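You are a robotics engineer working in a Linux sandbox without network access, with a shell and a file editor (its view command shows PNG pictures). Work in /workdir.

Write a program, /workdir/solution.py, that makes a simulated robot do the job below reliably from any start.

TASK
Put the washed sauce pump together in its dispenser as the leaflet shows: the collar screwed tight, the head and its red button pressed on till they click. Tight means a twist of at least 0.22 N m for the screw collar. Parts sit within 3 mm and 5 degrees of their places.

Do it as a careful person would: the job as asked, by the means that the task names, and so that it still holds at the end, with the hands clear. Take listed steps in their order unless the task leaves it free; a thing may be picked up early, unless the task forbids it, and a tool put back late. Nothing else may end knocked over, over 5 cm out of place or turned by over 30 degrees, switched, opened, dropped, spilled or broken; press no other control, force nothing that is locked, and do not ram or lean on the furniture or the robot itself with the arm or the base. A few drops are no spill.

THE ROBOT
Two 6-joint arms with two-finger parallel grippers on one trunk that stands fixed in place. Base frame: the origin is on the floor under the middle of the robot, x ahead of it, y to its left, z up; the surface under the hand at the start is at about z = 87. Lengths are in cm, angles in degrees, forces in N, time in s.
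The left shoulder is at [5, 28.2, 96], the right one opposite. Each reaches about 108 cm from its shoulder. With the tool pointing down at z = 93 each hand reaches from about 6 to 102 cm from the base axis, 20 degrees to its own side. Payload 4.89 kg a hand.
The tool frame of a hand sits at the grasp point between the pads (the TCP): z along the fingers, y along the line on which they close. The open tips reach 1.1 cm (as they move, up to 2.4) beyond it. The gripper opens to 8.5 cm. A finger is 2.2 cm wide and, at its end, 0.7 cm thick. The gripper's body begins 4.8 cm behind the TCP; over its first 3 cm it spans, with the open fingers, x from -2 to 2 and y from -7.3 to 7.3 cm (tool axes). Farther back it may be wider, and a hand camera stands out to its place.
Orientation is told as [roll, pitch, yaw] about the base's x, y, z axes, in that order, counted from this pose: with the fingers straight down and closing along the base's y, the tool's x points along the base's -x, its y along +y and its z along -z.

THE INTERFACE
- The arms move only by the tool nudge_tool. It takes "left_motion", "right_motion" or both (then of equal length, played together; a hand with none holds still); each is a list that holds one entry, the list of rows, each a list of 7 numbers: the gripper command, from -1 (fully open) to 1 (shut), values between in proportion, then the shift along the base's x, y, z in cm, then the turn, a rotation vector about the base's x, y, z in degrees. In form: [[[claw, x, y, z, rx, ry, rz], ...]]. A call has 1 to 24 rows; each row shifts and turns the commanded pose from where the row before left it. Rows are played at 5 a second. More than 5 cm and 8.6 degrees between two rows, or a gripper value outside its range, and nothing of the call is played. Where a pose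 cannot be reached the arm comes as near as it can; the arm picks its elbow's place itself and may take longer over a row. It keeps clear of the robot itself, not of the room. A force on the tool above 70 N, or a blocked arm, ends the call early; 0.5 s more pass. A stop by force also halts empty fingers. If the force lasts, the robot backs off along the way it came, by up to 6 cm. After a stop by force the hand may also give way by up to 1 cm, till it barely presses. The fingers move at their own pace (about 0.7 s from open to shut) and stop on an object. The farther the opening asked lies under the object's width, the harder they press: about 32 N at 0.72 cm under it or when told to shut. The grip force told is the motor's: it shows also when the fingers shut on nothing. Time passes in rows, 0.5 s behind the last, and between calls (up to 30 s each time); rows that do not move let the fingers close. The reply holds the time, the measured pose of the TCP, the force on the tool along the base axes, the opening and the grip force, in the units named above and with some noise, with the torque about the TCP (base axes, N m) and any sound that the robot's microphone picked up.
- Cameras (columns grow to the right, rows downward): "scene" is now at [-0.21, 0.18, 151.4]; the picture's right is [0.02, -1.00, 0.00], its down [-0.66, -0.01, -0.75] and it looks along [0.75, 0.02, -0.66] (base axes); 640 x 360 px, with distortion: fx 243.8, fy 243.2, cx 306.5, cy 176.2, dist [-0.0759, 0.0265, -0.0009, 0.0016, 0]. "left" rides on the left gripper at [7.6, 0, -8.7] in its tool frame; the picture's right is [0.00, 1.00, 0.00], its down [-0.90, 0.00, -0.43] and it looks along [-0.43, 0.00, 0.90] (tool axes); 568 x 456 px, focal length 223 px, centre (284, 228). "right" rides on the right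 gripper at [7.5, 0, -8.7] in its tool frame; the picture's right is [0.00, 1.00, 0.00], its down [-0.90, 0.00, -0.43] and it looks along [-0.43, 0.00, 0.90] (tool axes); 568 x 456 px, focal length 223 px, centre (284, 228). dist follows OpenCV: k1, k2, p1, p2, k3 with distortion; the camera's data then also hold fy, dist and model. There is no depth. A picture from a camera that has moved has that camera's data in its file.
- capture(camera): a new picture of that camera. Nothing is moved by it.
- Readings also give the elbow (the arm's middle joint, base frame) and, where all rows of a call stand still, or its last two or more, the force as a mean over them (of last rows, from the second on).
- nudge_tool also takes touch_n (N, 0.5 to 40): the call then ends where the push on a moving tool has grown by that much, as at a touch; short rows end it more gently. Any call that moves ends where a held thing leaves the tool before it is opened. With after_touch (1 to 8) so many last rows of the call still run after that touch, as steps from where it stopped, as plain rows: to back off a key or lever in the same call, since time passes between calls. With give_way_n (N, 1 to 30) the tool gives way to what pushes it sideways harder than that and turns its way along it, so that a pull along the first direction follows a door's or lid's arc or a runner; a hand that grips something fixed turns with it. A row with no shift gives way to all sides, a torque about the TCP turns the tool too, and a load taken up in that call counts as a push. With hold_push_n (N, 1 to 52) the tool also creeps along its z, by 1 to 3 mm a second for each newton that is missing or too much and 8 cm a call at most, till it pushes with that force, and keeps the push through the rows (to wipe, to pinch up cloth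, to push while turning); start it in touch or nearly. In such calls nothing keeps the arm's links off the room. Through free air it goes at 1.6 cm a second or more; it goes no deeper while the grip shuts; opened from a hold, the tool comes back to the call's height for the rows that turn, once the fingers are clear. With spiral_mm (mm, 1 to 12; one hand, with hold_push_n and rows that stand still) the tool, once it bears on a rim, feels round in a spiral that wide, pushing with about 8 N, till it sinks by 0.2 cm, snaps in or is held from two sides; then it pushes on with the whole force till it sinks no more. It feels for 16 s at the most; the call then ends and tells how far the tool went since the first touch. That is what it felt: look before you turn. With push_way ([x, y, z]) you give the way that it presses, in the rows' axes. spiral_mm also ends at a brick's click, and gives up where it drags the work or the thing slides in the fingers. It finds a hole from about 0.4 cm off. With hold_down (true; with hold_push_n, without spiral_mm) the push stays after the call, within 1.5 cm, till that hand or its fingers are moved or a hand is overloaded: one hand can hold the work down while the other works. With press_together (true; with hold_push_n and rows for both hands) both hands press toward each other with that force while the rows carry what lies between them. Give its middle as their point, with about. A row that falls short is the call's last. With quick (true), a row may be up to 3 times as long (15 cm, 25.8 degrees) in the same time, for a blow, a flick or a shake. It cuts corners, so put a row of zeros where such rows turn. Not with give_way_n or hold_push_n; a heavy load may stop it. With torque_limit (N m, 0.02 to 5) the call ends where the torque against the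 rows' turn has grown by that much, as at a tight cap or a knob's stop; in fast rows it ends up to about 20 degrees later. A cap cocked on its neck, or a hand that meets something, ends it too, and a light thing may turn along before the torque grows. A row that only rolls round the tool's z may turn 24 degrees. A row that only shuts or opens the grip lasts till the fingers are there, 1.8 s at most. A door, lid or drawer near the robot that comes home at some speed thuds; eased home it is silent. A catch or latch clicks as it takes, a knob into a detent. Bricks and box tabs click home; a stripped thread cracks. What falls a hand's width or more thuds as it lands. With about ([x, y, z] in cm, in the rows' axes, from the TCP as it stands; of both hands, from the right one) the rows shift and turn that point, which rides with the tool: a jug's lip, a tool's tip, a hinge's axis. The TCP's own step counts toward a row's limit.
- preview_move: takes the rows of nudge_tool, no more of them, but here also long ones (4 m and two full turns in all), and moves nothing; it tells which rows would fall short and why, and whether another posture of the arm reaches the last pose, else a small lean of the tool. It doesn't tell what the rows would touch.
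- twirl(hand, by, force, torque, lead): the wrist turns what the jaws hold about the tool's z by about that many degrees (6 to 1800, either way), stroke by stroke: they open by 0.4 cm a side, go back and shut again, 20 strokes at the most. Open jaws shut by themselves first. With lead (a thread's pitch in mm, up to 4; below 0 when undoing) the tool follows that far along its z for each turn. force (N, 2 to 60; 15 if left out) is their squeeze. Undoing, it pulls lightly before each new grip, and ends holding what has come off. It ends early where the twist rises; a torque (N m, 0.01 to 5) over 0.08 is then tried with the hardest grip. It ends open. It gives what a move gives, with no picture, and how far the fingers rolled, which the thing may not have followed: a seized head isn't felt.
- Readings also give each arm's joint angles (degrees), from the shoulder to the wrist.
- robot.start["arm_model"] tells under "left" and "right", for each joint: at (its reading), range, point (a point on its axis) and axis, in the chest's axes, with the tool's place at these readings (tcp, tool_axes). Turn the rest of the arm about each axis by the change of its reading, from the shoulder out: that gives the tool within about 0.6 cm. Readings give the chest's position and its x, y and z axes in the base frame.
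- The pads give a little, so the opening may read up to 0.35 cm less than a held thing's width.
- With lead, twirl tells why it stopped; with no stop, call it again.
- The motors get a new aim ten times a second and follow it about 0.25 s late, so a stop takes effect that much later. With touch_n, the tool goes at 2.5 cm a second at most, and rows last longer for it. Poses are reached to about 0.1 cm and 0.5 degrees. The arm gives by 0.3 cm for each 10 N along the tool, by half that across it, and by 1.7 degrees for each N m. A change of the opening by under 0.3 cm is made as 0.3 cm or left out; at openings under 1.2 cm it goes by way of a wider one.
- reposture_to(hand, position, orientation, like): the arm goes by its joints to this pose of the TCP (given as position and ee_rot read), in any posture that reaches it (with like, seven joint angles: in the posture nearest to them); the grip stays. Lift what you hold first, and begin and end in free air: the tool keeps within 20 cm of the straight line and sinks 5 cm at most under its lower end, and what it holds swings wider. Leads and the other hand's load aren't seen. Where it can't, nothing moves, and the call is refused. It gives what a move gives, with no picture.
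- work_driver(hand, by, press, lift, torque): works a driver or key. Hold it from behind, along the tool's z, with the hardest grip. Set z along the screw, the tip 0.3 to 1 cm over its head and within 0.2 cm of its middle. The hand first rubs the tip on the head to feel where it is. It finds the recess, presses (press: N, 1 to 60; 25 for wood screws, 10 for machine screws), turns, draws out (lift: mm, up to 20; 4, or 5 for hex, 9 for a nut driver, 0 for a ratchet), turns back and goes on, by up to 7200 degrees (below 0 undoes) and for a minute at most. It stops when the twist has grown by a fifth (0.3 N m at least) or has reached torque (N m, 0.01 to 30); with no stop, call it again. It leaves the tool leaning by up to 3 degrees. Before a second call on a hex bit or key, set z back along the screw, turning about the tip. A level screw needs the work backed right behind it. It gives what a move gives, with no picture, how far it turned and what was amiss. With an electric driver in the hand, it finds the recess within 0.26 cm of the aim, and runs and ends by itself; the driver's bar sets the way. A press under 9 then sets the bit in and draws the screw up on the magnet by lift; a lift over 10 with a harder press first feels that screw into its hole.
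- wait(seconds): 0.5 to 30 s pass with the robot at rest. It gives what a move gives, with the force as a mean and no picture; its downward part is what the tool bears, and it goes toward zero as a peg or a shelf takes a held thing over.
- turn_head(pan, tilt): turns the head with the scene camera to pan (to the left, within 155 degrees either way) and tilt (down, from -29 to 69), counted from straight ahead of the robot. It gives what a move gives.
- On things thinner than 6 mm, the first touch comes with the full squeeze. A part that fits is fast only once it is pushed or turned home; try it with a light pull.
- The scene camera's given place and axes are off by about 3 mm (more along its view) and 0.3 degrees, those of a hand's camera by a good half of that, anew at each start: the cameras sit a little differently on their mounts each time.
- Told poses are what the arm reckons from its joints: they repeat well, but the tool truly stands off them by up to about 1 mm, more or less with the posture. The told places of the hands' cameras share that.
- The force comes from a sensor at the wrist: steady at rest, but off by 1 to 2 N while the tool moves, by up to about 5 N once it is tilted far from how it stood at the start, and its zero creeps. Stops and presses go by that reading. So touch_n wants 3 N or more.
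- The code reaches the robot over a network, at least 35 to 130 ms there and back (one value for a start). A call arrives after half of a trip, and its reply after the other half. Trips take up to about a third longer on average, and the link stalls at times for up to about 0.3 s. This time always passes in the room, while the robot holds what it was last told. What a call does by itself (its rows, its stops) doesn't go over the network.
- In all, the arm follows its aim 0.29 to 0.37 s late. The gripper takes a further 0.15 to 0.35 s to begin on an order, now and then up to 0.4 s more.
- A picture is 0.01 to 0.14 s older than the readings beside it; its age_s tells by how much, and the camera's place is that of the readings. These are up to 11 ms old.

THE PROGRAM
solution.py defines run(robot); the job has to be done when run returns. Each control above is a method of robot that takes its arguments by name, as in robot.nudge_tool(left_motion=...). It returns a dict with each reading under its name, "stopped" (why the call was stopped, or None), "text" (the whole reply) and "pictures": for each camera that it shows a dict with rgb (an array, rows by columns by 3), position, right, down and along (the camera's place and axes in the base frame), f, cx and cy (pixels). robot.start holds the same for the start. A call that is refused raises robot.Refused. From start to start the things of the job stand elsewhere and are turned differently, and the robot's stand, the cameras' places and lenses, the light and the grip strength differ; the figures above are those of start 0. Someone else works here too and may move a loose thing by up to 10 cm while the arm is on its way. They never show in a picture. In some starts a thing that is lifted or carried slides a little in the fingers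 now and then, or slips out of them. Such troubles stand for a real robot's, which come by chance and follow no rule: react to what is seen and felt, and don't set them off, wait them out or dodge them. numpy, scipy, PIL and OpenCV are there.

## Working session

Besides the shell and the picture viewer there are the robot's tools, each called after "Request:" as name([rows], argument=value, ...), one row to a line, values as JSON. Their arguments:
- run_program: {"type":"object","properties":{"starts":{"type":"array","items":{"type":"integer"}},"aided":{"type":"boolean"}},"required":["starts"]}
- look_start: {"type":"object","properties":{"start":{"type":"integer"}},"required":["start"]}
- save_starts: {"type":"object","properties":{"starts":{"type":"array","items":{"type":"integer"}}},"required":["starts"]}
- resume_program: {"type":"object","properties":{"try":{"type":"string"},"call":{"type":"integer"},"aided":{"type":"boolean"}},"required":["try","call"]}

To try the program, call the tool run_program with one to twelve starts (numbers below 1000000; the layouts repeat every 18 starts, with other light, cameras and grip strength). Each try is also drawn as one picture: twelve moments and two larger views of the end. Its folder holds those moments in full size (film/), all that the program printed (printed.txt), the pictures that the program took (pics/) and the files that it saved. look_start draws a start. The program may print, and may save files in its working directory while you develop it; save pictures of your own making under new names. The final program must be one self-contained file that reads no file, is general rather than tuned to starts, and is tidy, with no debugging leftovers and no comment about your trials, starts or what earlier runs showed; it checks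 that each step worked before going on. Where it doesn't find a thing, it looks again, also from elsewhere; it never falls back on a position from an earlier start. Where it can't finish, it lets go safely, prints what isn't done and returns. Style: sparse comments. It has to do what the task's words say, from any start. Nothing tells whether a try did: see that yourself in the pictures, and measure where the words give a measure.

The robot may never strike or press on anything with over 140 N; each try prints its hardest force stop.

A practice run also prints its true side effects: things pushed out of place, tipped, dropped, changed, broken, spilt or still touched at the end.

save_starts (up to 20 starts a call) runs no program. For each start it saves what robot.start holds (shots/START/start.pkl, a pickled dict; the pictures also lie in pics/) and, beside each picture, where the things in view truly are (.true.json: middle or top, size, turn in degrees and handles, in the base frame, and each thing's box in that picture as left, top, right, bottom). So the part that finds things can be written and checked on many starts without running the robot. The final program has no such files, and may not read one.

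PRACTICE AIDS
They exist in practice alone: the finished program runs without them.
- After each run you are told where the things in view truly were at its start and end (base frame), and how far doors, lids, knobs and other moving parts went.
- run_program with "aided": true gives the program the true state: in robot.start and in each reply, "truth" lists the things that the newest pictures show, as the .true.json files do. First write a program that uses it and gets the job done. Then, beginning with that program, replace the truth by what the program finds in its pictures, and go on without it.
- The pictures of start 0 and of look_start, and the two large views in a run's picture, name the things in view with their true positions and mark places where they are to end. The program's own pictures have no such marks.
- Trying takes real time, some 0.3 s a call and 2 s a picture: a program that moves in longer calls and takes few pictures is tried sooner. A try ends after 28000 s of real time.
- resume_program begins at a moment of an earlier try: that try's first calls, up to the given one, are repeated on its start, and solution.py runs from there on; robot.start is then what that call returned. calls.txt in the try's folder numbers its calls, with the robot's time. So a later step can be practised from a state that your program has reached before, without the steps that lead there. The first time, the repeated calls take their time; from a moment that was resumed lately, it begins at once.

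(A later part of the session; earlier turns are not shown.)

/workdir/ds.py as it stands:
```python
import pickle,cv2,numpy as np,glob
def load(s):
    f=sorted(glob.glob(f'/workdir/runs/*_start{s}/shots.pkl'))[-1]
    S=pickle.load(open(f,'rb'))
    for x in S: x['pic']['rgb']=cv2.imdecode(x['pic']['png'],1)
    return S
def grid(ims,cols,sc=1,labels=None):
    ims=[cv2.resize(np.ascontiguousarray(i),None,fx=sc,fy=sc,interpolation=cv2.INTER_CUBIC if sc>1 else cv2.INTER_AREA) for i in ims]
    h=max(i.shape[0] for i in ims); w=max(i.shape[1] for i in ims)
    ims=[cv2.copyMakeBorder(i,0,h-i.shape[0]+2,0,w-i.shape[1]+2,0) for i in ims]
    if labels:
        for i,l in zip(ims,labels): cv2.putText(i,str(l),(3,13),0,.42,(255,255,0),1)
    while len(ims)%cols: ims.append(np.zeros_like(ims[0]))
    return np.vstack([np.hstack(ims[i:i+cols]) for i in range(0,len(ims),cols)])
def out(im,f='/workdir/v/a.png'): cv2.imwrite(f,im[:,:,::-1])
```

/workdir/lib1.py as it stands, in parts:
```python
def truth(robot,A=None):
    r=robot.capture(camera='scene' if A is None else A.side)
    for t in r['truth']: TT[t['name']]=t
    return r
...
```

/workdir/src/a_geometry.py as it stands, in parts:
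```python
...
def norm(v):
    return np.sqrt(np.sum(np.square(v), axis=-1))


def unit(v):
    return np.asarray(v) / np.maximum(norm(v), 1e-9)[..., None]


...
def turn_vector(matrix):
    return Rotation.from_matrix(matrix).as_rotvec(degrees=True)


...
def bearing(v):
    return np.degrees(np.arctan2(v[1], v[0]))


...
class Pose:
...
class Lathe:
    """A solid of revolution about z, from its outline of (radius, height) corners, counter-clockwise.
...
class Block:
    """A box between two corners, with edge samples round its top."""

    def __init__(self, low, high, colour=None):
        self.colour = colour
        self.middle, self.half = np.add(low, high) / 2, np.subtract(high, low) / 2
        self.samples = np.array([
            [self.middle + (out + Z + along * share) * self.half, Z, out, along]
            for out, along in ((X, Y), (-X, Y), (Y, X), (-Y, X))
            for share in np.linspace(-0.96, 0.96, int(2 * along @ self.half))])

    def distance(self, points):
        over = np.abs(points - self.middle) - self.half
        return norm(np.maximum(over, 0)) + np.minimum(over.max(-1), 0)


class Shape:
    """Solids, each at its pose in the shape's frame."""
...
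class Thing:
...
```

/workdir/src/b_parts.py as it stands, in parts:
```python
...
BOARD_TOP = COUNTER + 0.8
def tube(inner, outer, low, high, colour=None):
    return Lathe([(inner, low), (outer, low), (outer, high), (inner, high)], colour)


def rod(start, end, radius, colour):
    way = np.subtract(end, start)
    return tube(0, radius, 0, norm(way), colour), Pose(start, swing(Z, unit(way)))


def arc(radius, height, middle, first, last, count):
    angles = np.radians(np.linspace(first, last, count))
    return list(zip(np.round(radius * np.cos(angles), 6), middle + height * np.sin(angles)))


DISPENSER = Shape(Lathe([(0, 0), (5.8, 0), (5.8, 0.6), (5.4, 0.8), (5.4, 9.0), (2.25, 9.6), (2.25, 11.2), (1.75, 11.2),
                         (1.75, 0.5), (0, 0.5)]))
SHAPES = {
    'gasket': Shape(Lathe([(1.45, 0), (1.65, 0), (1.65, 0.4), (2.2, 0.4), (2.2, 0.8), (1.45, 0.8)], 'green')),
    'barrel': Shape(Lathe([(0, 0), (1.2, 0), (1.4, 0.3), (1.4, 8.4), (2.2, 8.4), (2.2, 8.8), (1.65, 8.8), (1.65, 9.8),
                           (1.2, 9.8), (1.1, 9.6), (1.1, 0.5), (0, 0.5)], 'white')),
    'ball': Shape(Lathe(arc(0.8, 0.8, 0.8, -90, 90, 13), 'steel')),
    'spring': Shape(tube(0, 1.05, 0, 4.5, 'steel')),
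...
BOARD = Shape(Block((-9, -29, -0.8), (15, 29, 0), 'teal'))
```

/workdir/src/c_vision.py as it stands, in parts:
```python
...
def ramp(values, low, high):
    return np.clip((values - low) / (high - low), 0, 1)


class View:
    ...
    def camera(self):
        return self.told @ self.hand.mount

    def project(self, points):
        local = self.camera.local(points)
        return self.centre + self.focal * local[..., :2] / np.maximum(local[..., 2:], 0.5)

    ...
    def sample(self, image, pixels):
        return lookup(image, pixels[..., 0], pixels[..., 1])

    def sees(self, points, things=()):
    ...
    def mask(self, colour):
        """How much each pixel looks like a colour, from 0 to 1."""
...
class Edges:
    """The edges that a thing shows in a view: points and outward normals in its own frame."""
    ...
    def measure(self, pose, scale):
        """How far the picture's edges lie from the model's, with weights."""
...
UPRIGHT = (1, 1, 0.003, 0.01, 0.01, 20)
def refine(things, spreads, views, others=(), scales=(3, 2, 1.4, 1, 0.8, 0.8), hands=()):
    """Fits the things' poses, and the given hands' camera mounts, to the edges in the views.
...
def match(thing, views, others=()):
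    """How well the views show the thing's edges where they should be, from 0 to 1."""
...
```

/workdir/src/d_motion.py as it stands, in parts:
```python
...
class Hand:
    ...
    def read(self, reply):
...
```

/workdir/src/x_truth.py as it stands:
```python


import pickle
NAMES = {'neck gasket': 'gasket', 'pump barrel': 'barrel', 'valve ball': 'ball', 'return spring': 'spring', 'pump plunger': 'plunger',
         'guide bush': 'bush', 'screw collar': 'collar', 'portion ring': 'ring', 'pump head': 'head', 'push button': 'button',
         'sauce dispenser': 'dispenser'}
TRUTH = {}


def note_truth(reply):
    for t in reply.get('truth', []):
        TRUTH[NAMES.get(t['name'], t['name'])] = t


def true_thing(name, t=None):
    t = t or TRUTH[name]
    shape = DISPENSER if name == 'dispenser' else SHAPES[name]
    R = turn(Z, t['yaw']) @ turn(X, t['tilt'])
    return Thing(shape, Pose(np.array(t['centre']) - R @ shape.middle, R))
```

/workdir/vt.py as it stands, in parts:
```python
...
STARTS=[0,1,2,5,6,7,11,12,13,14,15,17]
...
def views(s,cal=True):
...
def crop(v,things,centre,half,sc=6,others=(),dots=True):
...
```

```bash
cd /workdir; python3 - <<'EOF'
import re
f='src/a_geometry.py'; s=open(f).read()
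s=s.replace('''"""A box between two corners, with edge samples round its top."""''','''"""A box between two corners, with edge samples round its top and bottom."""''')
s=s.replace('''            [self.middle + (out + Z + along * share) * self.half, Z, out, along]
            for out, along in ((X, Y), (-X, Y), (Y, X), (-Y, X))
''','''            [self.middle + (out + face + along * share) * self.half, face, out, along]
            for face in (Z, -Z) for out, along in ((X, Y), (-X, Y), (Y, X), (-Y, X))
''')
open(f,'w').write(s)
EOF
cat > cal.py <<'EOF'
from vt import *
Zs=[]
for s in STARTS:
    V,hands=views(s,False); T=V[17].truth
    d=T['dispenser']['centre']
    board=Thing(BOARD,Pose([d[0],d[1],BOARD_TOP]))
    parts=[true_thing(n,T[n]) for n in('gasket','bush','ring','button','collar') if T[n]['tilt']==0]
    oth=[true_thing(n,T[n]) for n in('dispenser','barrel','head')]
    t=time.time()
    refine([board]+parts,[UPRIGHT]+[(1,1,.05,.01,.01,1)]*len(parts),V[:18],oth,hands=hands,scales=(3,3,2,1.4,1,.8,.8,.8))
    m=[V[0].tool.R.T@V[0].told.R@h.mount.p for h in hands]; Zs+=m
    print(s,board.pose.p-[d[0],d[1],87.8],'%.2f'%bearing(board.pose.x),*m,'%.2f'%match(board,V[:18],oth))
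    pickle.dump({h.side:(h.mount.p,h.mount.R) for h in hands},open(f'v/mount{s}.pkl','wb'))
print(np.mean(Zs,0),np.std(Zs,0))
EOF
python3 cal.py; python3 - <<'EOF'
from vt import *
ims=[]
for s,k in ((5,7),(12,7),(13,16)):
    V,hands=views(s); v=V[k]; t=true_thing('dispenser',v.truth['dispenser'])
    ims+= [crop(v,[t],t.middle,70,4,dots=False),crop(v,[t],t.middle,70,4)]
out(grid(ims[::2]+ims[1::2],3))
EOF
```

```text
0 [ 0.05 -0.08 -0.  ] 0.07 [-0.3   0.15 -0.31] [-0.11 -0.1  -0.35] 0.66
1 [ 0.01  0.04 -0.  ] -0.06 [-0.15  0.03  0.1 ] [ 0.1   0.   -0.47] 0.65
2 [ 0.07  0.01 -0.  ] 0.12 [ 0.21 -0.11 -0.22] [ 0.07 -0.04 -0.47] 0.72
5 [ 0.12  0.07 -0.  ] -0.08 [ 0.1  -0.05 -0.06] [-0.24 -0.14 -0.16] 0.76
6 [ 0.03 -0.07 -0.  ] 0.15 [ 0.3  -0.15 -0.39] [ 0.07 -0.1  -0.52] 0.68
7 [ 0.01  0.02 -0.  ] 0.07 [ 0.17 -0.08 -0.3 ] [-0.01  0.01 -0.07] 0.70
11 [ 0.08  0.02 -0.01] -0.04 [-0.1   0.04 -0.02] [ 0.06 -0.08 -0.73] 0.74
12 [ 0.12 -0.09 -0.  ] -0.00 [-0.22 -0.05  0.03] [-0.12  0.21 -0.41] 0.82
13 [ 0.02 -0.03 -0.  ] 0.04 [ 0.05  0.03 -0.23] [-0.07  0.02 -0.23] 0.78
14 [ 0.04 -0.13 -0.  ] -0.06 [ 0.14 -0.05 -0.45] [ 0.1  -0.04  0.06] 0.79
15 [-0.04  0.   -0.  ] 0.04 [ 0.11  0.05 -0.06] [-0.04 -0.13 -0.18] 0.68
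17 [ 0.03  0.01 -0.  ] -0.17 [ 0.01  0.21 -0.14] [-0.05  0.   -0.3 ] 0.74
[ 0.   -0.01 -0.24] [0.15 0.1  0.2 ]
```

View /workdir/v/a.png

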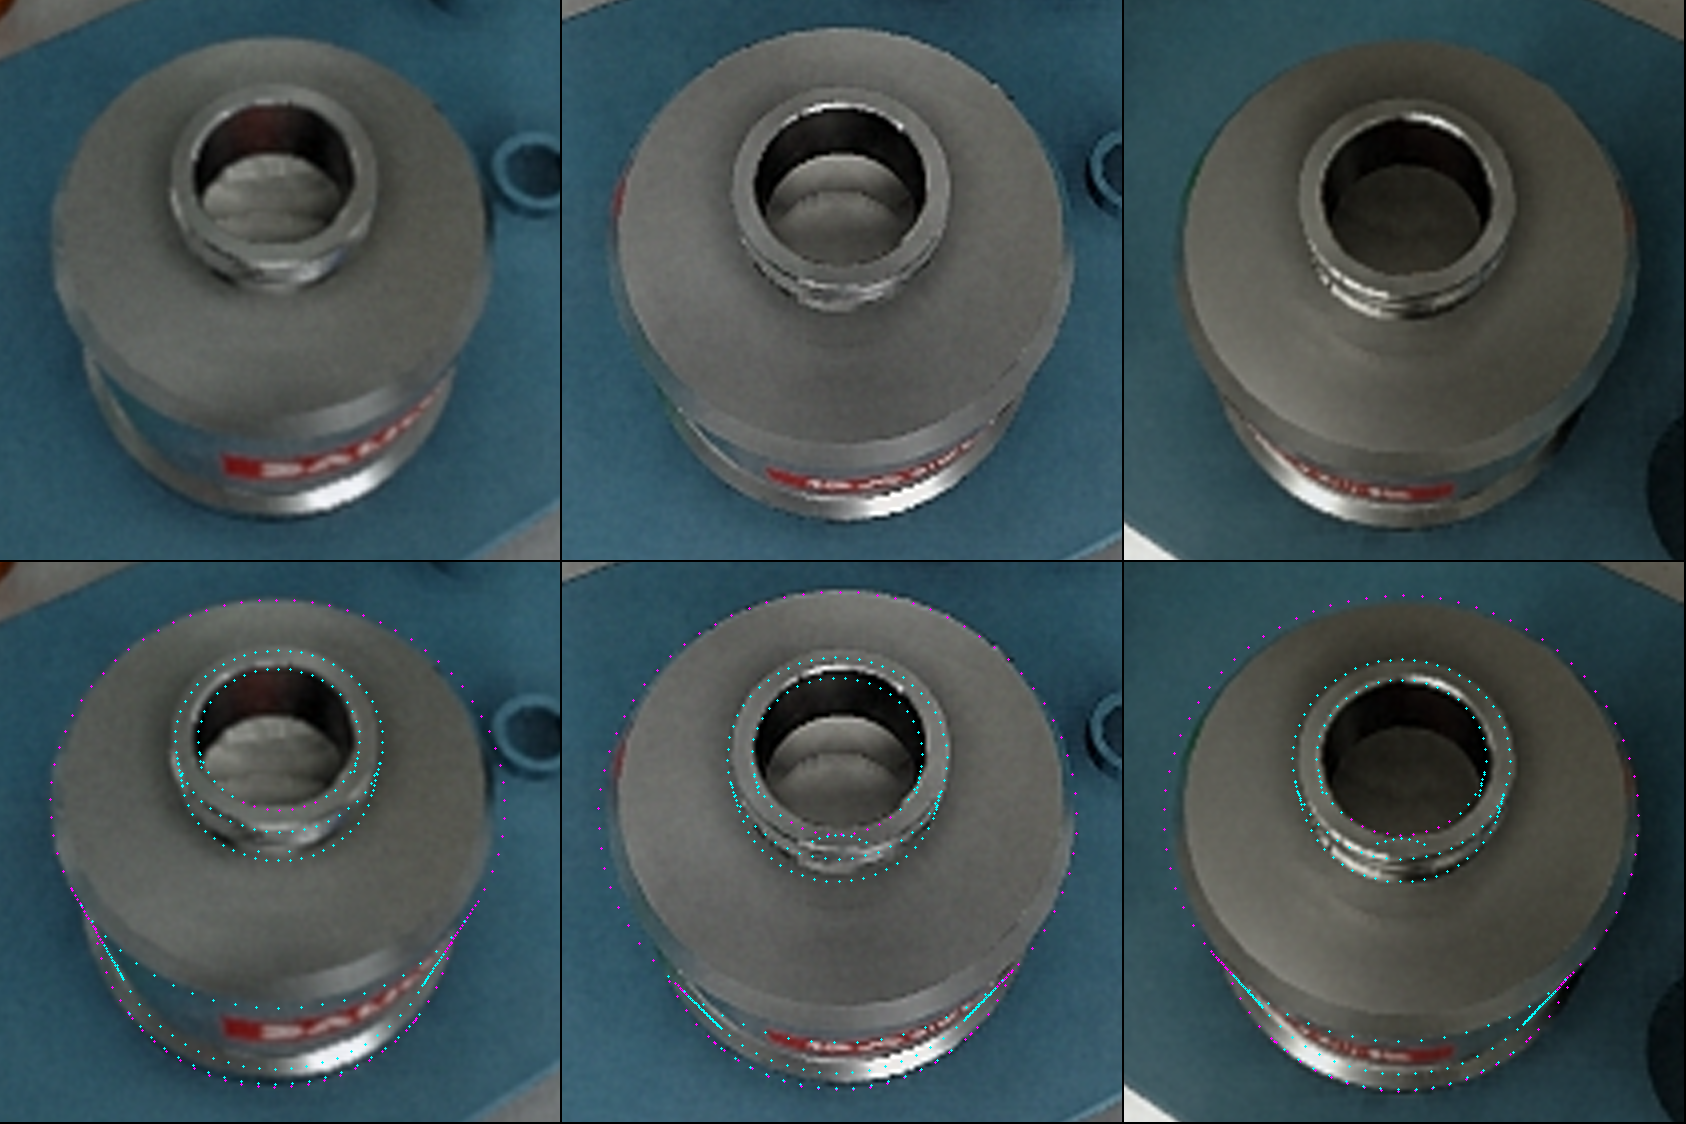

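```bash
cd /workdir; cat > hough.py <<'EOF'
from vt import *
OUT={}
def hough(items,R,z0,z1,step=.04):
    rs=np.arange(.2,R,step); zs=np.arange(z0,z1,step); a=np.arange(36)*np.pi/18
    acc=np.zeros((len(zs),len(rs))); n=0
    for t,v in items:
        if not hasattr(v,'gx'): v.gx=cv2.Scharr(v.image,cv2.CV_32F,1,0)/32; v.gy=cv2.Scharr(v.image,cv2.CV_32F,0,1)/32
        d=np.stack([np.cos(a),np.sin(a),0*a],-1); tn=np.cross(Z,d)
        P=t.pose@(rs[None,:,None,None]*d+zs[:,None,None,None]*Z)
        q=v.project(P); T=unit(v.project(P+.05*tn@t.pose.R.T)-q)
        gx,gy=v.sample(v.gx,q),v.sample(v.gy,q)
        gn=norm(gx*T[...,1:]-gy*T[...,:1]); gt=norm(gx*T[...,:1]+gy*T[...,1:])
        acc+=(np.sqrt(np.clip(gn-1.5*gt,0,.1))*v.sample(v.free,q)).mean(-1); n+=1
    return acc/n,rs,zs
def show(acc,rs,zs,sc,name):
    step=rs[1]-rs[0]; k=sc*step
    im=cv2.applyColorMap((255*((acc-acc.min())/(acc.max()-acc.min()))**1.5).astype(np.uint8)[::-1],cv2.COLORMAP_INFERNO)[:,:,::-1]
    im=cv2.resize(im,None,fx=k,fy=k,interpolation=cv2.INTER_CUBIC)
    sm=ndimage.gaussian_filter(acc,.7); pk=(sm==ndimage.maximum_filter(sm,(9,5)))&(sm>acc.min()+.35*(acc.max()-acc.min()))
    L=[]
    for i,j in zip(*np.nonzero(pk)):
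        if 0<i<len(zs)-1 and 0<j<len(rs)-1:
            r=rs[j]+step*.5*(sm[i,j-1]-sm[i,j+1])/(sm[i,j-1]-2*sm[i,j]+sm[i,j+1]); z=zs[i]+step*.5*(sm[i-1,j]-sm[i+1,j])/(sm[i-1,j]-2*sm[i,j]+sm[i+1,j])
            L.append((sm[i,j],r,z))
    L=sorted(L)[::-1][:9]
    for w,r,z in L: cv2.putText(im,'%.2f,%.2f'%(r,z),(max(0,int((r-rs[0])*sc)-40),int((zs[-1]-z)*sc)-6),0,.42,(0,255,0),1)
    print(name,' '.join('(%.2f,%.2f|%.2f)'%(r,z,w) for w,r,z in L)); cv2.putText(im,name,(3,im.shape[0]-5),0,.5,(255,255,255),1)
    return im
if __name__=='__main__':
    I={n:[] for n in list(SHAPES)+['dispenser']}
    for s in STARTS:
        V,hands=views(s)
        for n in I:
            vs=[v for v in V if v.tag==n and v.tool.p[2]<110 and v.truth[n]['centre']==V[17].truth[n]['centre']]
            if not vs or vs[0].truth[n]['tilt']!=0 or n in('ball','spring'): continue
            t=true_thing(n,vs[0].truth[n]); refine([t],[(.1,.1,.001,.01,.01,1)],vs,scales=(2,1.4,1,.8))
            I[n]+=[(t,v) for v in vs[-(3 if n=='dispenser' else 2):]]
    ims=[show(*hough(I['dispenser'][::2],6.2,-.5,11.8,.05),70,'dispenser')]
    for n,R,z0,z1 in(('barrel',2.6,7.5,10.5),('collar',3.2,-.5,5.2),('head',2.2,-.5,3.7),('plunger',1.4,8.5,10),('gasket',2.6,-.6,1.5),('bush',2,-.5,2.5),('ring',1.7,-.5,1.9),('button',1.9,-.5,2)):
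        ims.append(show(*hough(I[n],R,z0,z1),75,n))
    b=grid(ims[1:],4); h=max(b.shape[0],ims[0].shape[0])
    out(np.hstack([cv2.copyMakeBorder(np.ascontiguousarray(i),0,h-i.shape[0],0,3,0) for i in(ims[0],b)]))
EOF
time python3 hough.py
```

```text
dispenser (1.74,11.26|0.29) (4.89,9.61|0.23) (5.28,8.93|0.20) (2.29,10.11|0.19) (1.60,9.44|0.16) (1.80,8.94|0.16) (2.19,11.46|0.15) (5.84,3.46|0.14) (5.47,4.18|0.13)
barrel (1.06,9.50|0.26) (1.25,10.02|0.26) (2.25,8.98|0.25) (1.66,10.00|0.24) (1.36,9.18|0.18) (1.65,8.94|0.18)
collar (0.73,4.52|0.24) (2.74,4.61|0.23) (2.81,0.33|0.12)
head (1.70,2.53|0.28) (0.44,3.31|0.16) (1.77,0.50|0.14) (0.68,2.85|0.12)
plunger (0.44,9.62|0.24)
gasket (1.45,0.83|0.27) (2.22,0.91|0.24) (1.98,-0.13|0.16) (2.15,-0.41|0.14)
bush (0.64,1.81|0.31) (1.61,1.91|0.29) (1.44,0.37|0.16)
ring (0.67,1.19|0.30) (1.25,1.31|0.29) (1.27,0.14|0.21) (0.49,0.74|0.20) (0.99,0.57|0.19)
button (1.52,1.15|0.27)
real	0m18.357s
user	0m16.727s
sys	0m2.237s
```

View /workdir/v/a.png

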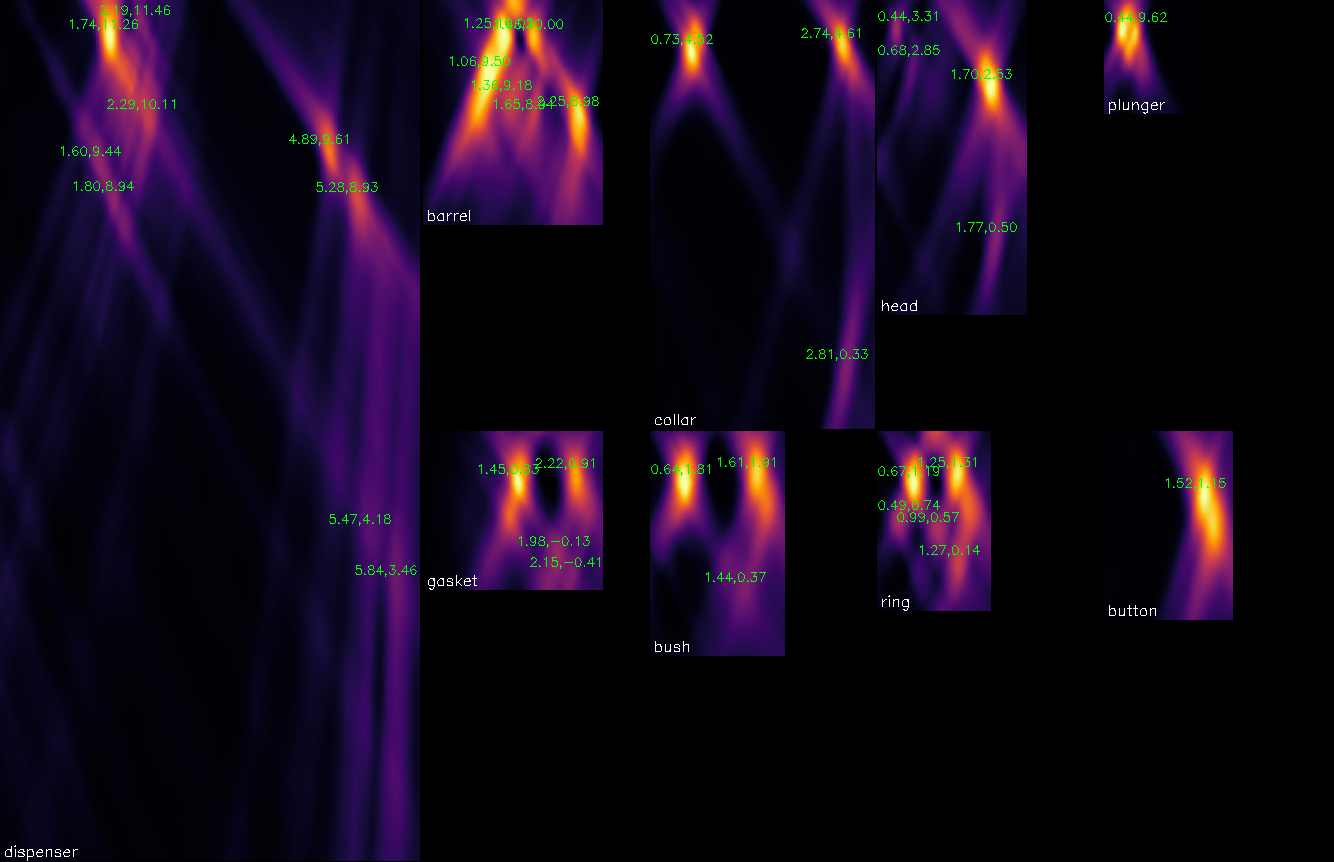

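```bash
cd /workdir; python3 - <<'EOF'
f='src/b_parts.py'; s=open(f).read()
a=s.index('DISPENSER = ')
s=s[:a]+'''DISPENSER = Shape(Lathe([(0, 0), (5.8, 0), (5.8, 0.6), (5.3, 0.9), (5.3, 8.8), (4.9, 9.5), (2.25, 9.9), (2.2, 11.2), (1.74, 11.2),
                         (1.74, 9.0), (4.9, 8.6), (4.9, 0.5), (0, 0.5)]))
SHAPES = {
    'gasket': Shape(Lathe([(1.45, 0), (1.65, 0), (1.65, 0.4), (2.2, 0.4), (2.2, 0.8), (1.45, 0.8)], 'green')),
    'barrel': Shape(Lathe([(0, 0), (1.2, 0), (1.4, 0.3), (1.4, 8.4), (2.22, 8.4), (2.22, 8.8), (1.65, 8.8), (1.65, 9.8),
                           (1.25, 9.8), (1.08, 9.4), (1.08, 0.5), (0, 0.5)], 'white')),
    'ball': Shape(Lathe(arc(0.8, 0.8, 0.8, -90, 90, 13), 'steel')),
    'spring': Shape(tube(0, 1.05, 0, 4.5, 'steel')),
    'plunger': Shape(tube(0, 1.05, 0, 1.3, 'blue'), Lathe([(0, 1.3), (0.6, 1.3), (0.6, 9.2), (0.45, 9.4), (0, 9.4)])),
    'bush': Shape(Lathe([(0.65, 0), (1.0, 0), (1.0, 0.8), (1.6, 0.8), (1.6, 1.8), (0.65, 1.8)], 'orange')),
    'collar': Shape(Lathe([(2.35, 0), (2.75, 0), (2.75, 4.5), (0.74, 4.5), (0.74, 4.1), (2.35, 4.1)], 'black')),
    'ring': Shape(tube(0.67, 1.25, 0, 1.2, 'yellow')),
    'head': Shape(Lathe([(0.65, 0), (1.7, 0), (1.7, 2.42), (0.5, 2.42), (0.5, 3.1), (0, 3.1), (0, 1.25), (0.65, 1.25)], 'white'),
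                  rod((1.5, 0, 1.75), (5.9, 0, 1.75), 0.48, 'white'), rod((5.9, 0, 1.8), (6.5, 0, 0.45), 0.5, 'white')),
    'button': Shape(Lathe([(0.55, 0), (1.5, 0), *arc(1.5, 0.5, 0.9, 0, 90, 6), (0, 0.7), (0.55, 0.7)], 'red')),
}
BOARD = Shape(Block((-9, -29, -0.8), (15, 29, 0), 'teal'))
'''
open(f,'w').write(s)
EOF
cat > cal2.py <<'EOF'
from vt import *
Zs=[]; res={}
for s in STARTS:
    V,hands=views(s,False); T=V[17].truth
    d=T['dispenser']['centre']
    V=[v for v in V if v.tool.p[2]<113 and all(v.truth[n]['centre']==T[n]['centre'] for n in('bush','button'))]
    parts=[true_thing(n,T[n]) for n in('gasket','bush','ring','collar','barrel','head','dispenser') if T[n]['tilt']==0]
    for t in parts:
        for lv in (87,87.8):
            if abs(t.pose.p[2]-lv)<.08: t.pose.p[2]=lv
    refine(parts,[(1,1,.01,.01,.01,3)]*len(parts),V,[],hands=hands,scales=(3,3,2,1.4,1,.8,.8,.8))
    m=[V[0].tool.R.T@V[0].told.R@h.mount.p for h in hands]; Zs+=m
    board=Thing(BOARD,Pose([d[0],d[1],BOARD_TOP]))
    print(s,*m,*[turn_vector(h.mount.R) for h in hands],parts[-1].pose.p-[d[0],d[1],87.8])
    pickle.dump({h.side:(h.mount.p,h.mount.R) for h in hands},open(f'v/mount{s}.pkl','wb'))
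    for v in V:
        e=Edges(board,v,parts)
        if len(e.points)<5: continue
        P,g,miss,w=e.measure(board.pose,1.5)
        for p,gg,mm,ww in zip(e.points,g,miss,w):
            o=-X if p[0]<-8.99 else X if p[0]>14.99 else Y if p[1]>0 else -Y
            res.setdefault((tuple(o.tolist()),round(p[2],1)),[]).append((gg@o,gg[2],mm,ww))
print(np.mean(Zs,0),np.std(Zs,0))
for k,r in res.items():
    r=np.array(r); W=np.sqrt(r[:,3]); print(k,len(r),np.linalg.lstsq(r[:,:2]*W[:,None],r[:,2]*W,rcond=None)[0].round(3), 'px',np.average(r[:,2],weights=r[:,3]).round(2))
EOF
time python3 cal2.py
```

```text
0 [-0.24  0.15 -0.05] [-0.1  -0.1  -0.09] [-0.16  0.07  0.1 ] [-0.06 -0.07  0.06] [ 0.03 -0.06 -0.03]
1 [-0.14  0.05  0.32] [ 0.1  -0.01 -0.24] [0.06 0.02 0.1 ] [-0.05  0.01 -0.04] [-0.02  0.03 -0.03]
2 [ 0.19 -0.11 -0.05] [ 0.05  0.01 -0.3 ] [ 0.07  0.32 -0.09] [-0.04  0.05 -0.08] [ 0.02 -0.03 -0.07]
5 [ 0.08 -0.03  0.18] [-0.25 -0.15  0.04] [ 0.05 -0.26  0.03] [ 0.05 -0.06 -0.02] [ 0.05  0.08 -0.05]
6 [ 0.31 -0.07 -0.08] [ 0.1  -0.08 -0.25] [-0.12 -0.04  0.03] [ 0.11 -0.02 -0.02] [-0.05 -0.11 -0.01]
7 [ 0.18 -0.09 -0.11] [0.   0.03 0.09] [ 0.04  0.05 -0.16] [-0.03  0.06  0.06] [-0.04  0.   -0.04]
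11 [-0.12  0.04  0.22] [ 0.06 -0.09 -0.45] [ 0.13  0.13 -0.09] [ 0.01  0.   -0.01] [ 0.02  0.03 -0.03]
12 [-0.15 -0.04  0.28] [-0.13  0.16 -0.18] [-0.04  0.28 -0.07] [ 0.06  0.14 -0.03] [ 0.06 -0.05 -0.03]
13 [ 0.01  0.02 -0.08] [-0.04  0.02 -0.1 ] [ 0.07 -0.03 -0.01] [-0.03 -0.03 -0.03] [-0.02 -0.01 -0.06]
14 [ 0.14 -0.05 -0.28] [ 0.1  -0.04  0.2 ] [ 0.02 -0.1   0.02] [0.12 0.11 0.03] [-0.   -0.09 -0.06]
15 [0.   0.01 0.06] [-0.06 -0.13 -0.07] [ 0.01  0.18 -0.25] [-0.13  0.1  -0.22] [-0.07 -0.01 -0.07]
17 [0.06 0.19 0.07] [-0.04 -0.01 -0.08] [-0.11  0.06  0.11] [ 0.26 -0.14  0.31] [ 0.01  0.   -0.04]
[ 0.   -0.01 -0.04] [0.13 0.09 0.19]
((1.0, 0.0, 0.0), np.float64(0.0)) 18927 [-0.01 -0.12] px -0.53
((-1.0, -0.0, -0.0), np.float64(0.0)) 18488 [-0.03 -0.2 ] px -0.79
((0.0, 1.0, 0.0), np.float64(0.0)) 7260 [-0.04 -0.09] px -0.83
((0.0, 1.0, 0.0), np.float64(-0.8)) 576 [0.  0.2] px -0.27
((-0.0, -1.0, -0.0), np.float64(0.0)) 5716 [-0.03 -0.09] px -0.62
((-0.0, -1.0, -0.0), np.float64(-0.8)) 748 [0.02 0.18] px -0.32
((-1.0, -0.0, -0.0), np.float64(-0.8)) 2157 [-0.02  0.16] px -0.49
((1.0, 0.0, 0.0), np.float64(-0.8)) 871 [0.03 0.53] px -0.35
real	0m41.279s
user	0m40.803s
sys	0m0.999s
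```

```bash
cd /workdir; cat > t1.py <<'EOF'
from hough import *
ims=[];I={}
SOCK={'barrel':(9,16),'spring':(9,23),'ball':(.5,23),'plunger':(9,-14),'bush':(.5,-11),'head':(9,-20.5),'gasket':(.5,16),'ring':(.5,-26),'button':(-5.5,10)}
xs,ys=np.meshgrid(np.arange(17,-11,-.05),np.arange(31,-31,-.05),indexing='ij')
stack=[]
for s in STARTS:
    V,hands=views(s); d=V[17].truth['dispenser']['centre']
    P=np.dstack([xs+d[0],ys+d[1],0*xs+88.3])
    best=np.full(xs.shape,1e9); im=np.zeros(xs.shape+(3,),np.float32)
    for v in V[:18]+V[18::4]:
        q=v.project(P); c=norm(P[...,:2]-v.camera.p[:2])/(v.camera.p[2]-88)+1e3*(v.sample(v.free,q)<1)
        m=c<best; im[m]=v.sample(v.image,q)[m]; best[m]=c[m]
    stack.append((np.clip(im/np.median(im[...,2])*.55,0,1)*255).astype(np.uint8))
    for n,(x,y) in SOCK.items():
        c=np.array([d[0]+x,d[1]+y,87.8])
        if n not in('gasket','plunger') and any(norm(np.array(V[17].truth[k]['centre'][:2])-c[:2])<3 for k in SHAPES): continue
        for v in V:
            h=v.camera.p-c
            if h[2]<27 and .25<norm(h[:2])/h[2]<.9 and v.sees(c[None])[0]: I.setdefault(n,[]).append((Thing(None,Pose(c)),v))
top=np.median(stack,0).astype(np.uint8)
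ims=[show(*hough(I[n][:40],2.6,-.3,3.0),55,n) for n in SOCK]
b=grid(ims,9); w=max(b.shape[1],top.shape[1])
out(np.vstack([cv2.copyMakeBorder(np.ascontiguousarray(i),0,0,0,w-i.shape[1],0) for i in(top,b)]))
EOF
time python3 t1.py
```

```text
barrel (1.44,2.31|0.23) (1.86,2.41|0.13)
spring (2.01,1.15|0.07) (1.74,1.68|0.07) (0.51,-0.02|0.07) (1.47,2.24|0.07) (1.33,2.33|0.07) (0.52,1.99|0.06) (0.24,1.57|0.06) (0.76,2.27|0.06) (0.46,2.64|0.05)
ball (0.49,2.02|0.07) (0.47,0.78|0.06) (1.33,1.30|0.05)
plunger (1.17,1.61|0.19) (1.31,1.18|0.15) (1.57,0.13|0.12)
bush (1.12,0.86|0.28) (1.31,0.47|0.23) (1.52,0.92|0.19)
head (0.42,1.17|0.15) (0.64,0.63|0.11) (1.31,0.21|0.10) (1.18,0.32|0.10)
gasket (1.44,1.26|0.27) (2.21,1.31|0.22) (1.96,0.46|0.14) (1.75,2.03|0.13) (2.06,-0.18|0.13)
ring (1.57,1.68|0.03) (1.40,1.83|0.03) (0.89,2.35|0.03) (0.73,2.57|0.02) (1.85,2.23|0.02) (2.04,2.71|0.02)
button (2.00,2.13|0.02) (2.21,2.18|0.02) (2.19,1.90|0.02) (2.35,2.67|0.02) (1.75,2.65|0.02) (1.56,2.82|0.02) (1.86,1.25|0.02) (1.63,0.01|0.02) (1.64,0.56|0.02)
real	0m36.553s
user	0m35.054s
sys	0m3.367s
```

View /workdir/v/a.png

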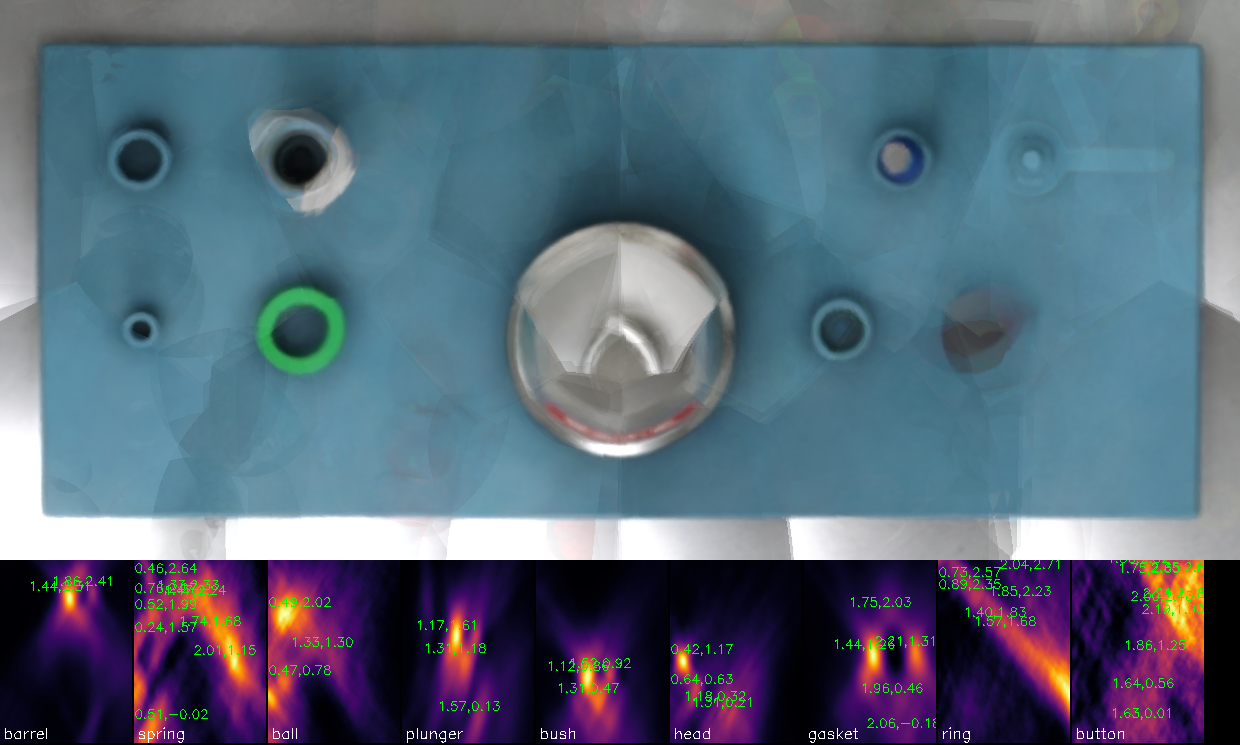

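```bash
cd /workdir; sed -i "s/'spring':(9,23),'ball':(.5,23)/'spring':(9,24),'ball':(.5,24)/" t1.py; sed -i "s/for n in SOCK\]/for n in ('spring','ball')]/" t1.py; python3 t1.py; python3 - <<'EOF'
from vt import *
ims=[]
for s in STARTS:
    V,hands=views(s)
    for n in('ball','spring'):
        c=np.array(V[17].truth[n]['centre'])
        near=[v for v in V if v.tag==n]
        sv=[v for v in V[:6] if v.sees(c[None])[0]]
        for v in (sv[1],near[0],near[-1]):
            ims.append(crop(v,[],c,24 if n=='ball' else 36,3 if n=='ball' else 2))
out(grid(ims,12))
EOF
```

```text
spring (1.08,1.12|0.26) (1.51,1.20|0.17) (1.58,0.34|0.13)
ball (0.51,0.77|0.29) (0.91,0.86|0.19) (0.93,0.08|0.14)
```

View /workdir/v/a.png

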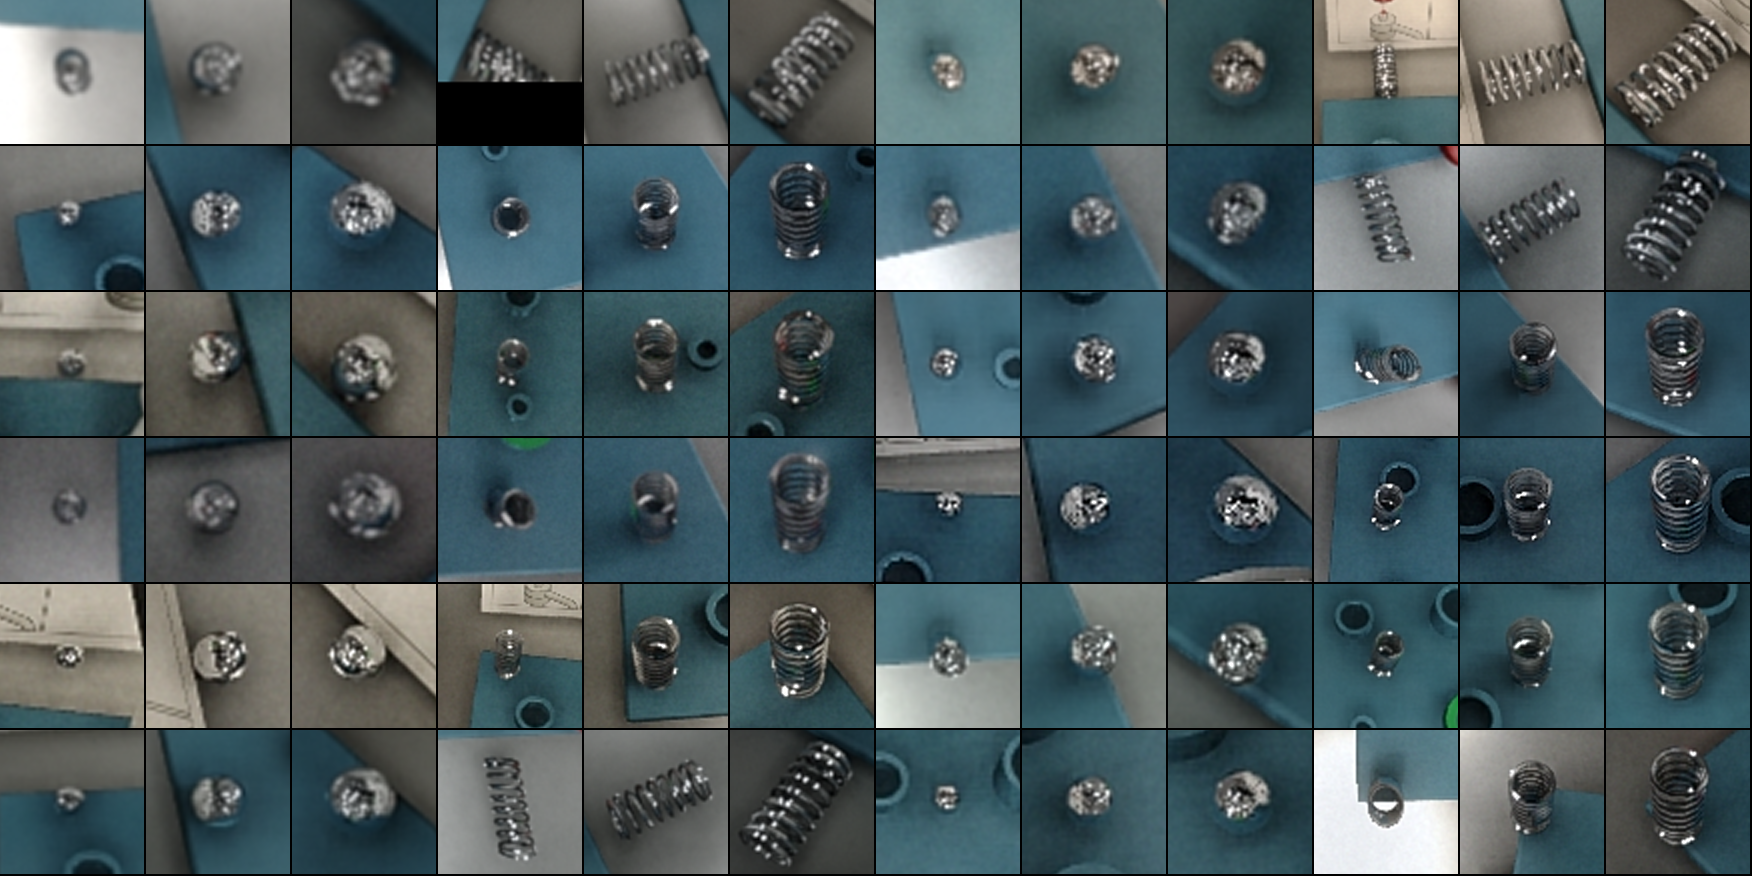

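```bash
cd /workdir; cat > t2.py <<'EOF'
from vt import *
ims=[]
for s in (0,13,14,11):
    V,hands=views(s); d=V[17].truth['dispenser']['centre']
    xs,ys=np.meshgrid(np.arange(28,-22,-.2),np.arange(44,-46,-.2),indexing='ij')
    oth=[true_thing('dispenser',V[17].truth['dispenser'])]
    res=[]
    for z,fn in ((89.6,lambda v:v.image.min(2)),(88.3,None)):
        P=np.dstack([xs+d[0],ys+d[1],0*xs+z]); A=[]
        for v in V[:18]:
            q=v.project(P); ok=(v.sample(v.free,q)>.99)&(norm(P[...,:2]-v.camera.p[:2])<1.1*(v.camera.p[2]-z))
            if fn is None:
                g=(np.clip(v.image,0,1)*255).astype(np.uint8); r=norm(v.image-cv2.medianBlur(g,9)/255)
                m=cv2.GaussianBlur((ramp(r,.04,.15)*(1-v.mask('teal'))).astype(np.float32),(0,0),2)
            else: m=fn(v)
            A.append(np.where(ok,v.sample(m,q),np.nan))
        res.append(np.nan_to_num(np.nanquantile(A,.2,axis=0)))
    ims+=[np.dstack([np.clip(r*k,0,255).astype(np.uint8)]*3) for r,k in zip(res,(300,400))]
out(grid(ims,4))
EOF
time python3 t2.py 2>/dev/null
```

```text
real	0m36.265s
user	0m35.915s
sys	0m0.382s
```

View /workdir/v/a.png

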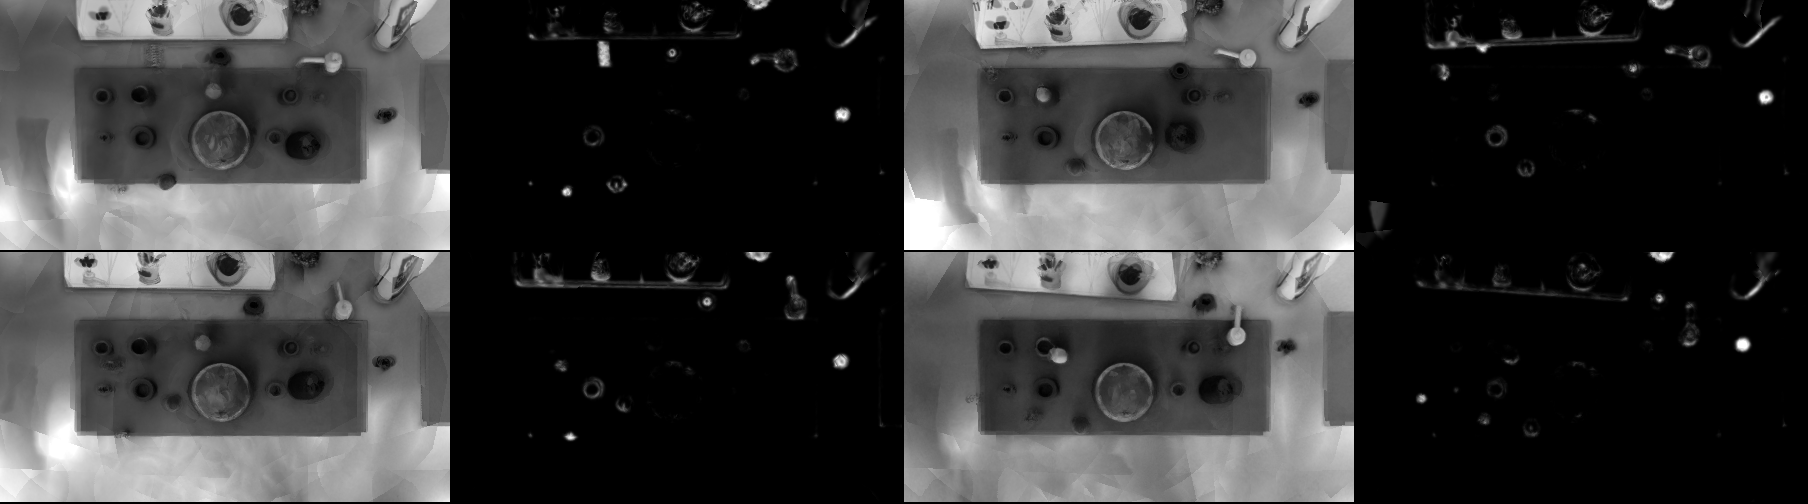

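```bash
cd /workdir; python3 - <<'EOF'
from vt import *
PT={'gasket':(1.83,.8),'bush':(1.15,1.8),'ring':(.96,1.2),'button':(1.0,1.27),'collar':(1.8,4.5),'head':(1.15,2.42),'barrel':(1.45,9.8),'plunger':(.85,1.3)}
R={}
for s in STARTS:
    V,hands=views(s); a=np.arange(16)*np.pi/8
    for v in V:
        hsv=cv2.cvtColor(v.image,cv2.COLOR_RGB2HSV)
        def add(n,P,oth=()):
            ok=v.sees(P,oth)
            if ok.sum()>4: 
                x=cv2.cvtColor(v.sample(v.image,v.project(P[ok]))[None],cv2.COLOR_RGB2HSV)[0]; x[:,0]=(x[:,0]+60)%360-60; R.setdefault(n,[]).append(np.median(x,0))
        if v.tag in PT and v.truth[v.tag]['tilt']==0:
            t=true_thing(v.tag,v.truth[v.tag]); r,z=PT[v.tag]
            add(v.tag,t.pose@np.stack([r*np.cos(a),r*np.sin(a),z+.02+0*a],-1),[t])
        if v.tag=='survey':
            d=v.truth['dispenser']['centre']; g=np.random.rand(60,3)*[22,56,0]+[d[0]-8,d[1]-28,87.8]; add('board',g)
            add('cloth',np.random.rand(30,3)*[20,20,0]+[d[0]-5,d[1]-64,87.2])
            add('counter',np.random.rand(30,3)*[10,60,0]+[d[0]-20,d[1]-30,87])
            add('back',np.random.rand(30,3)*[2,60,0]+[d[0]+16,d[1]-30,87])
for n,x in R.items(): print('%-8s'%n,len(x),*np.percentile(x,[0,5,50,95,100],axis=0).T)
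EOF
```

```text
board    144 [195.73 196.62 197.56 198.38 198.89] [0.33 0.38 0.44 0.48 0.5 ] [0.33 0.34 0.43 0.51 0.56]
counter  144 [-35.42 199.88 224.21 246.52 255.98] [0.01 0.01 0.02 0.03 0.12] [0.38 0.52 0.71 0.93 1.  ]
back     143 [ 27.    39.32  53.68 110.34 140.89] [0.01 0.02 0.04 0.06 0.08] [0.28 0.32 0.39 0.5  0.55]
cloth    67 [205.4  205.75 206.96 208.65 208.85] [0.38 0.4  0.43 0.48 0.49] [0.49 0.51 0.61 0.69 0.74]
gasket   48 [133.22 134.51 136.51 139.29 139.42] [0.68 0.7  0.75 0.8  0.81] [0.34 0.36 0.47 0.54 0.6 ]
barrel   48 [ 15.92  23.19 201.6  234.02 253.44] [0.   0.   0.01 0.02 0.02] [0.54 0.56 0.63 0.75 0.79]
button   37 [0.84 1.31 2.06 2.96 3.12] [0.73 0.74 0.81 0.86 0.89] [0.39 0.45 0.55 0.63 0.65]
bush     35 [23.94 25.25 28.71 31.26 32.26] [0.57 0.61 0.83 0.87 0.89] [0.49 0.51 0.63 0.77 0.82]
plunger  48 [215.04 218.38 220.45 222.15 222.63] [0.51 0.54 0.75 0.8  0.82] [0.25 0.27 0.34 0.43 0.45]
collar   44 [-33.82 -23.02  27.39 249.77 260.7 ] [0.01 0.02 0.04 0.07 0.08] [0.08 0.08 0.13 0.32 0.36]
ring     40 [45.67 46.46 47.99 49.45 49.66] [0.61 0.64 0.75 0.91 0.91] [0.49 0.53 0.67 0.75 0.78]
head     35 [-22.61   9.39  38.46 206.29 264.5 ] [0.   0.   0.01 0.03 0.03] [0.53 0.53 0.66 0.81 0.88]
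```

```bash
cd /workdir; cat > t3.py <<'EOF'
from vt import *
def steel(v):
    im=v.image
    b=(np.clip(im,0,1)*255).astype(np.uint8)
    local=cv2.medianBlur(b,9).astype(np.float32)/255
    wide=cv2.resize(cv2.medianBlur(b[::2,::2].copy(),31),im.shape[1::-1]).astype(np.float32)/255
    ch=lambda i:(i[...,2]-i[...,0])/(i.max(2)+.03)
    c=ch(cv2.GaussianBlur(im,(0,0),.7))
    grey=ramp(np.abs(c),.36,.22)
    g=im.mean(2); lg=local.mean(2)
    tex=ramp(np.abs(g-lg)/(lg+.25),.035,.09)*grey
    pale=ramp(np.minimum(ch(wide),.4)-np.abs(c),.06,.2)
    m=cv2.morphologyEx(np.maximum(tex,pale).astype(np.float32),cv2.MORPH_CLOSE,cv2.getStructuringElement(cv2.MORPH_ELLIPSE,(7,7)))
    m=cv2.morphologyEx(m,cv2.MORPH_OPEN,cv2.getStructuringElement(cv2.MORPH_ELLIPSE,(5,5)))
    return cv2.GaussianBlur(m,(0,0),1)
ims=[]
for s in STARTS:
    V,hands=views(s)
    for n in('ball','spring'):
        c=np.array(V[17].truth[n]['centre'])
        near=[v for v in V if v.tag==n]
        sv=[v for v in V[:6] if v.sees(c[None])[0]]
        t=true_thing(n,V[17].truth[n])
        for v in (sv[1],near[0],near[-1]):
            v.rgb=np.dstack([(steel(v)*230).astype(np.uint8)]*3)
            ims.append(crop(v,[t],c,24 if n=='ball' else 36,3 if n=='ball' else 2))
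out(grid(ims,12))
EOF
python3 t3.py
```

```text
(no output)
```

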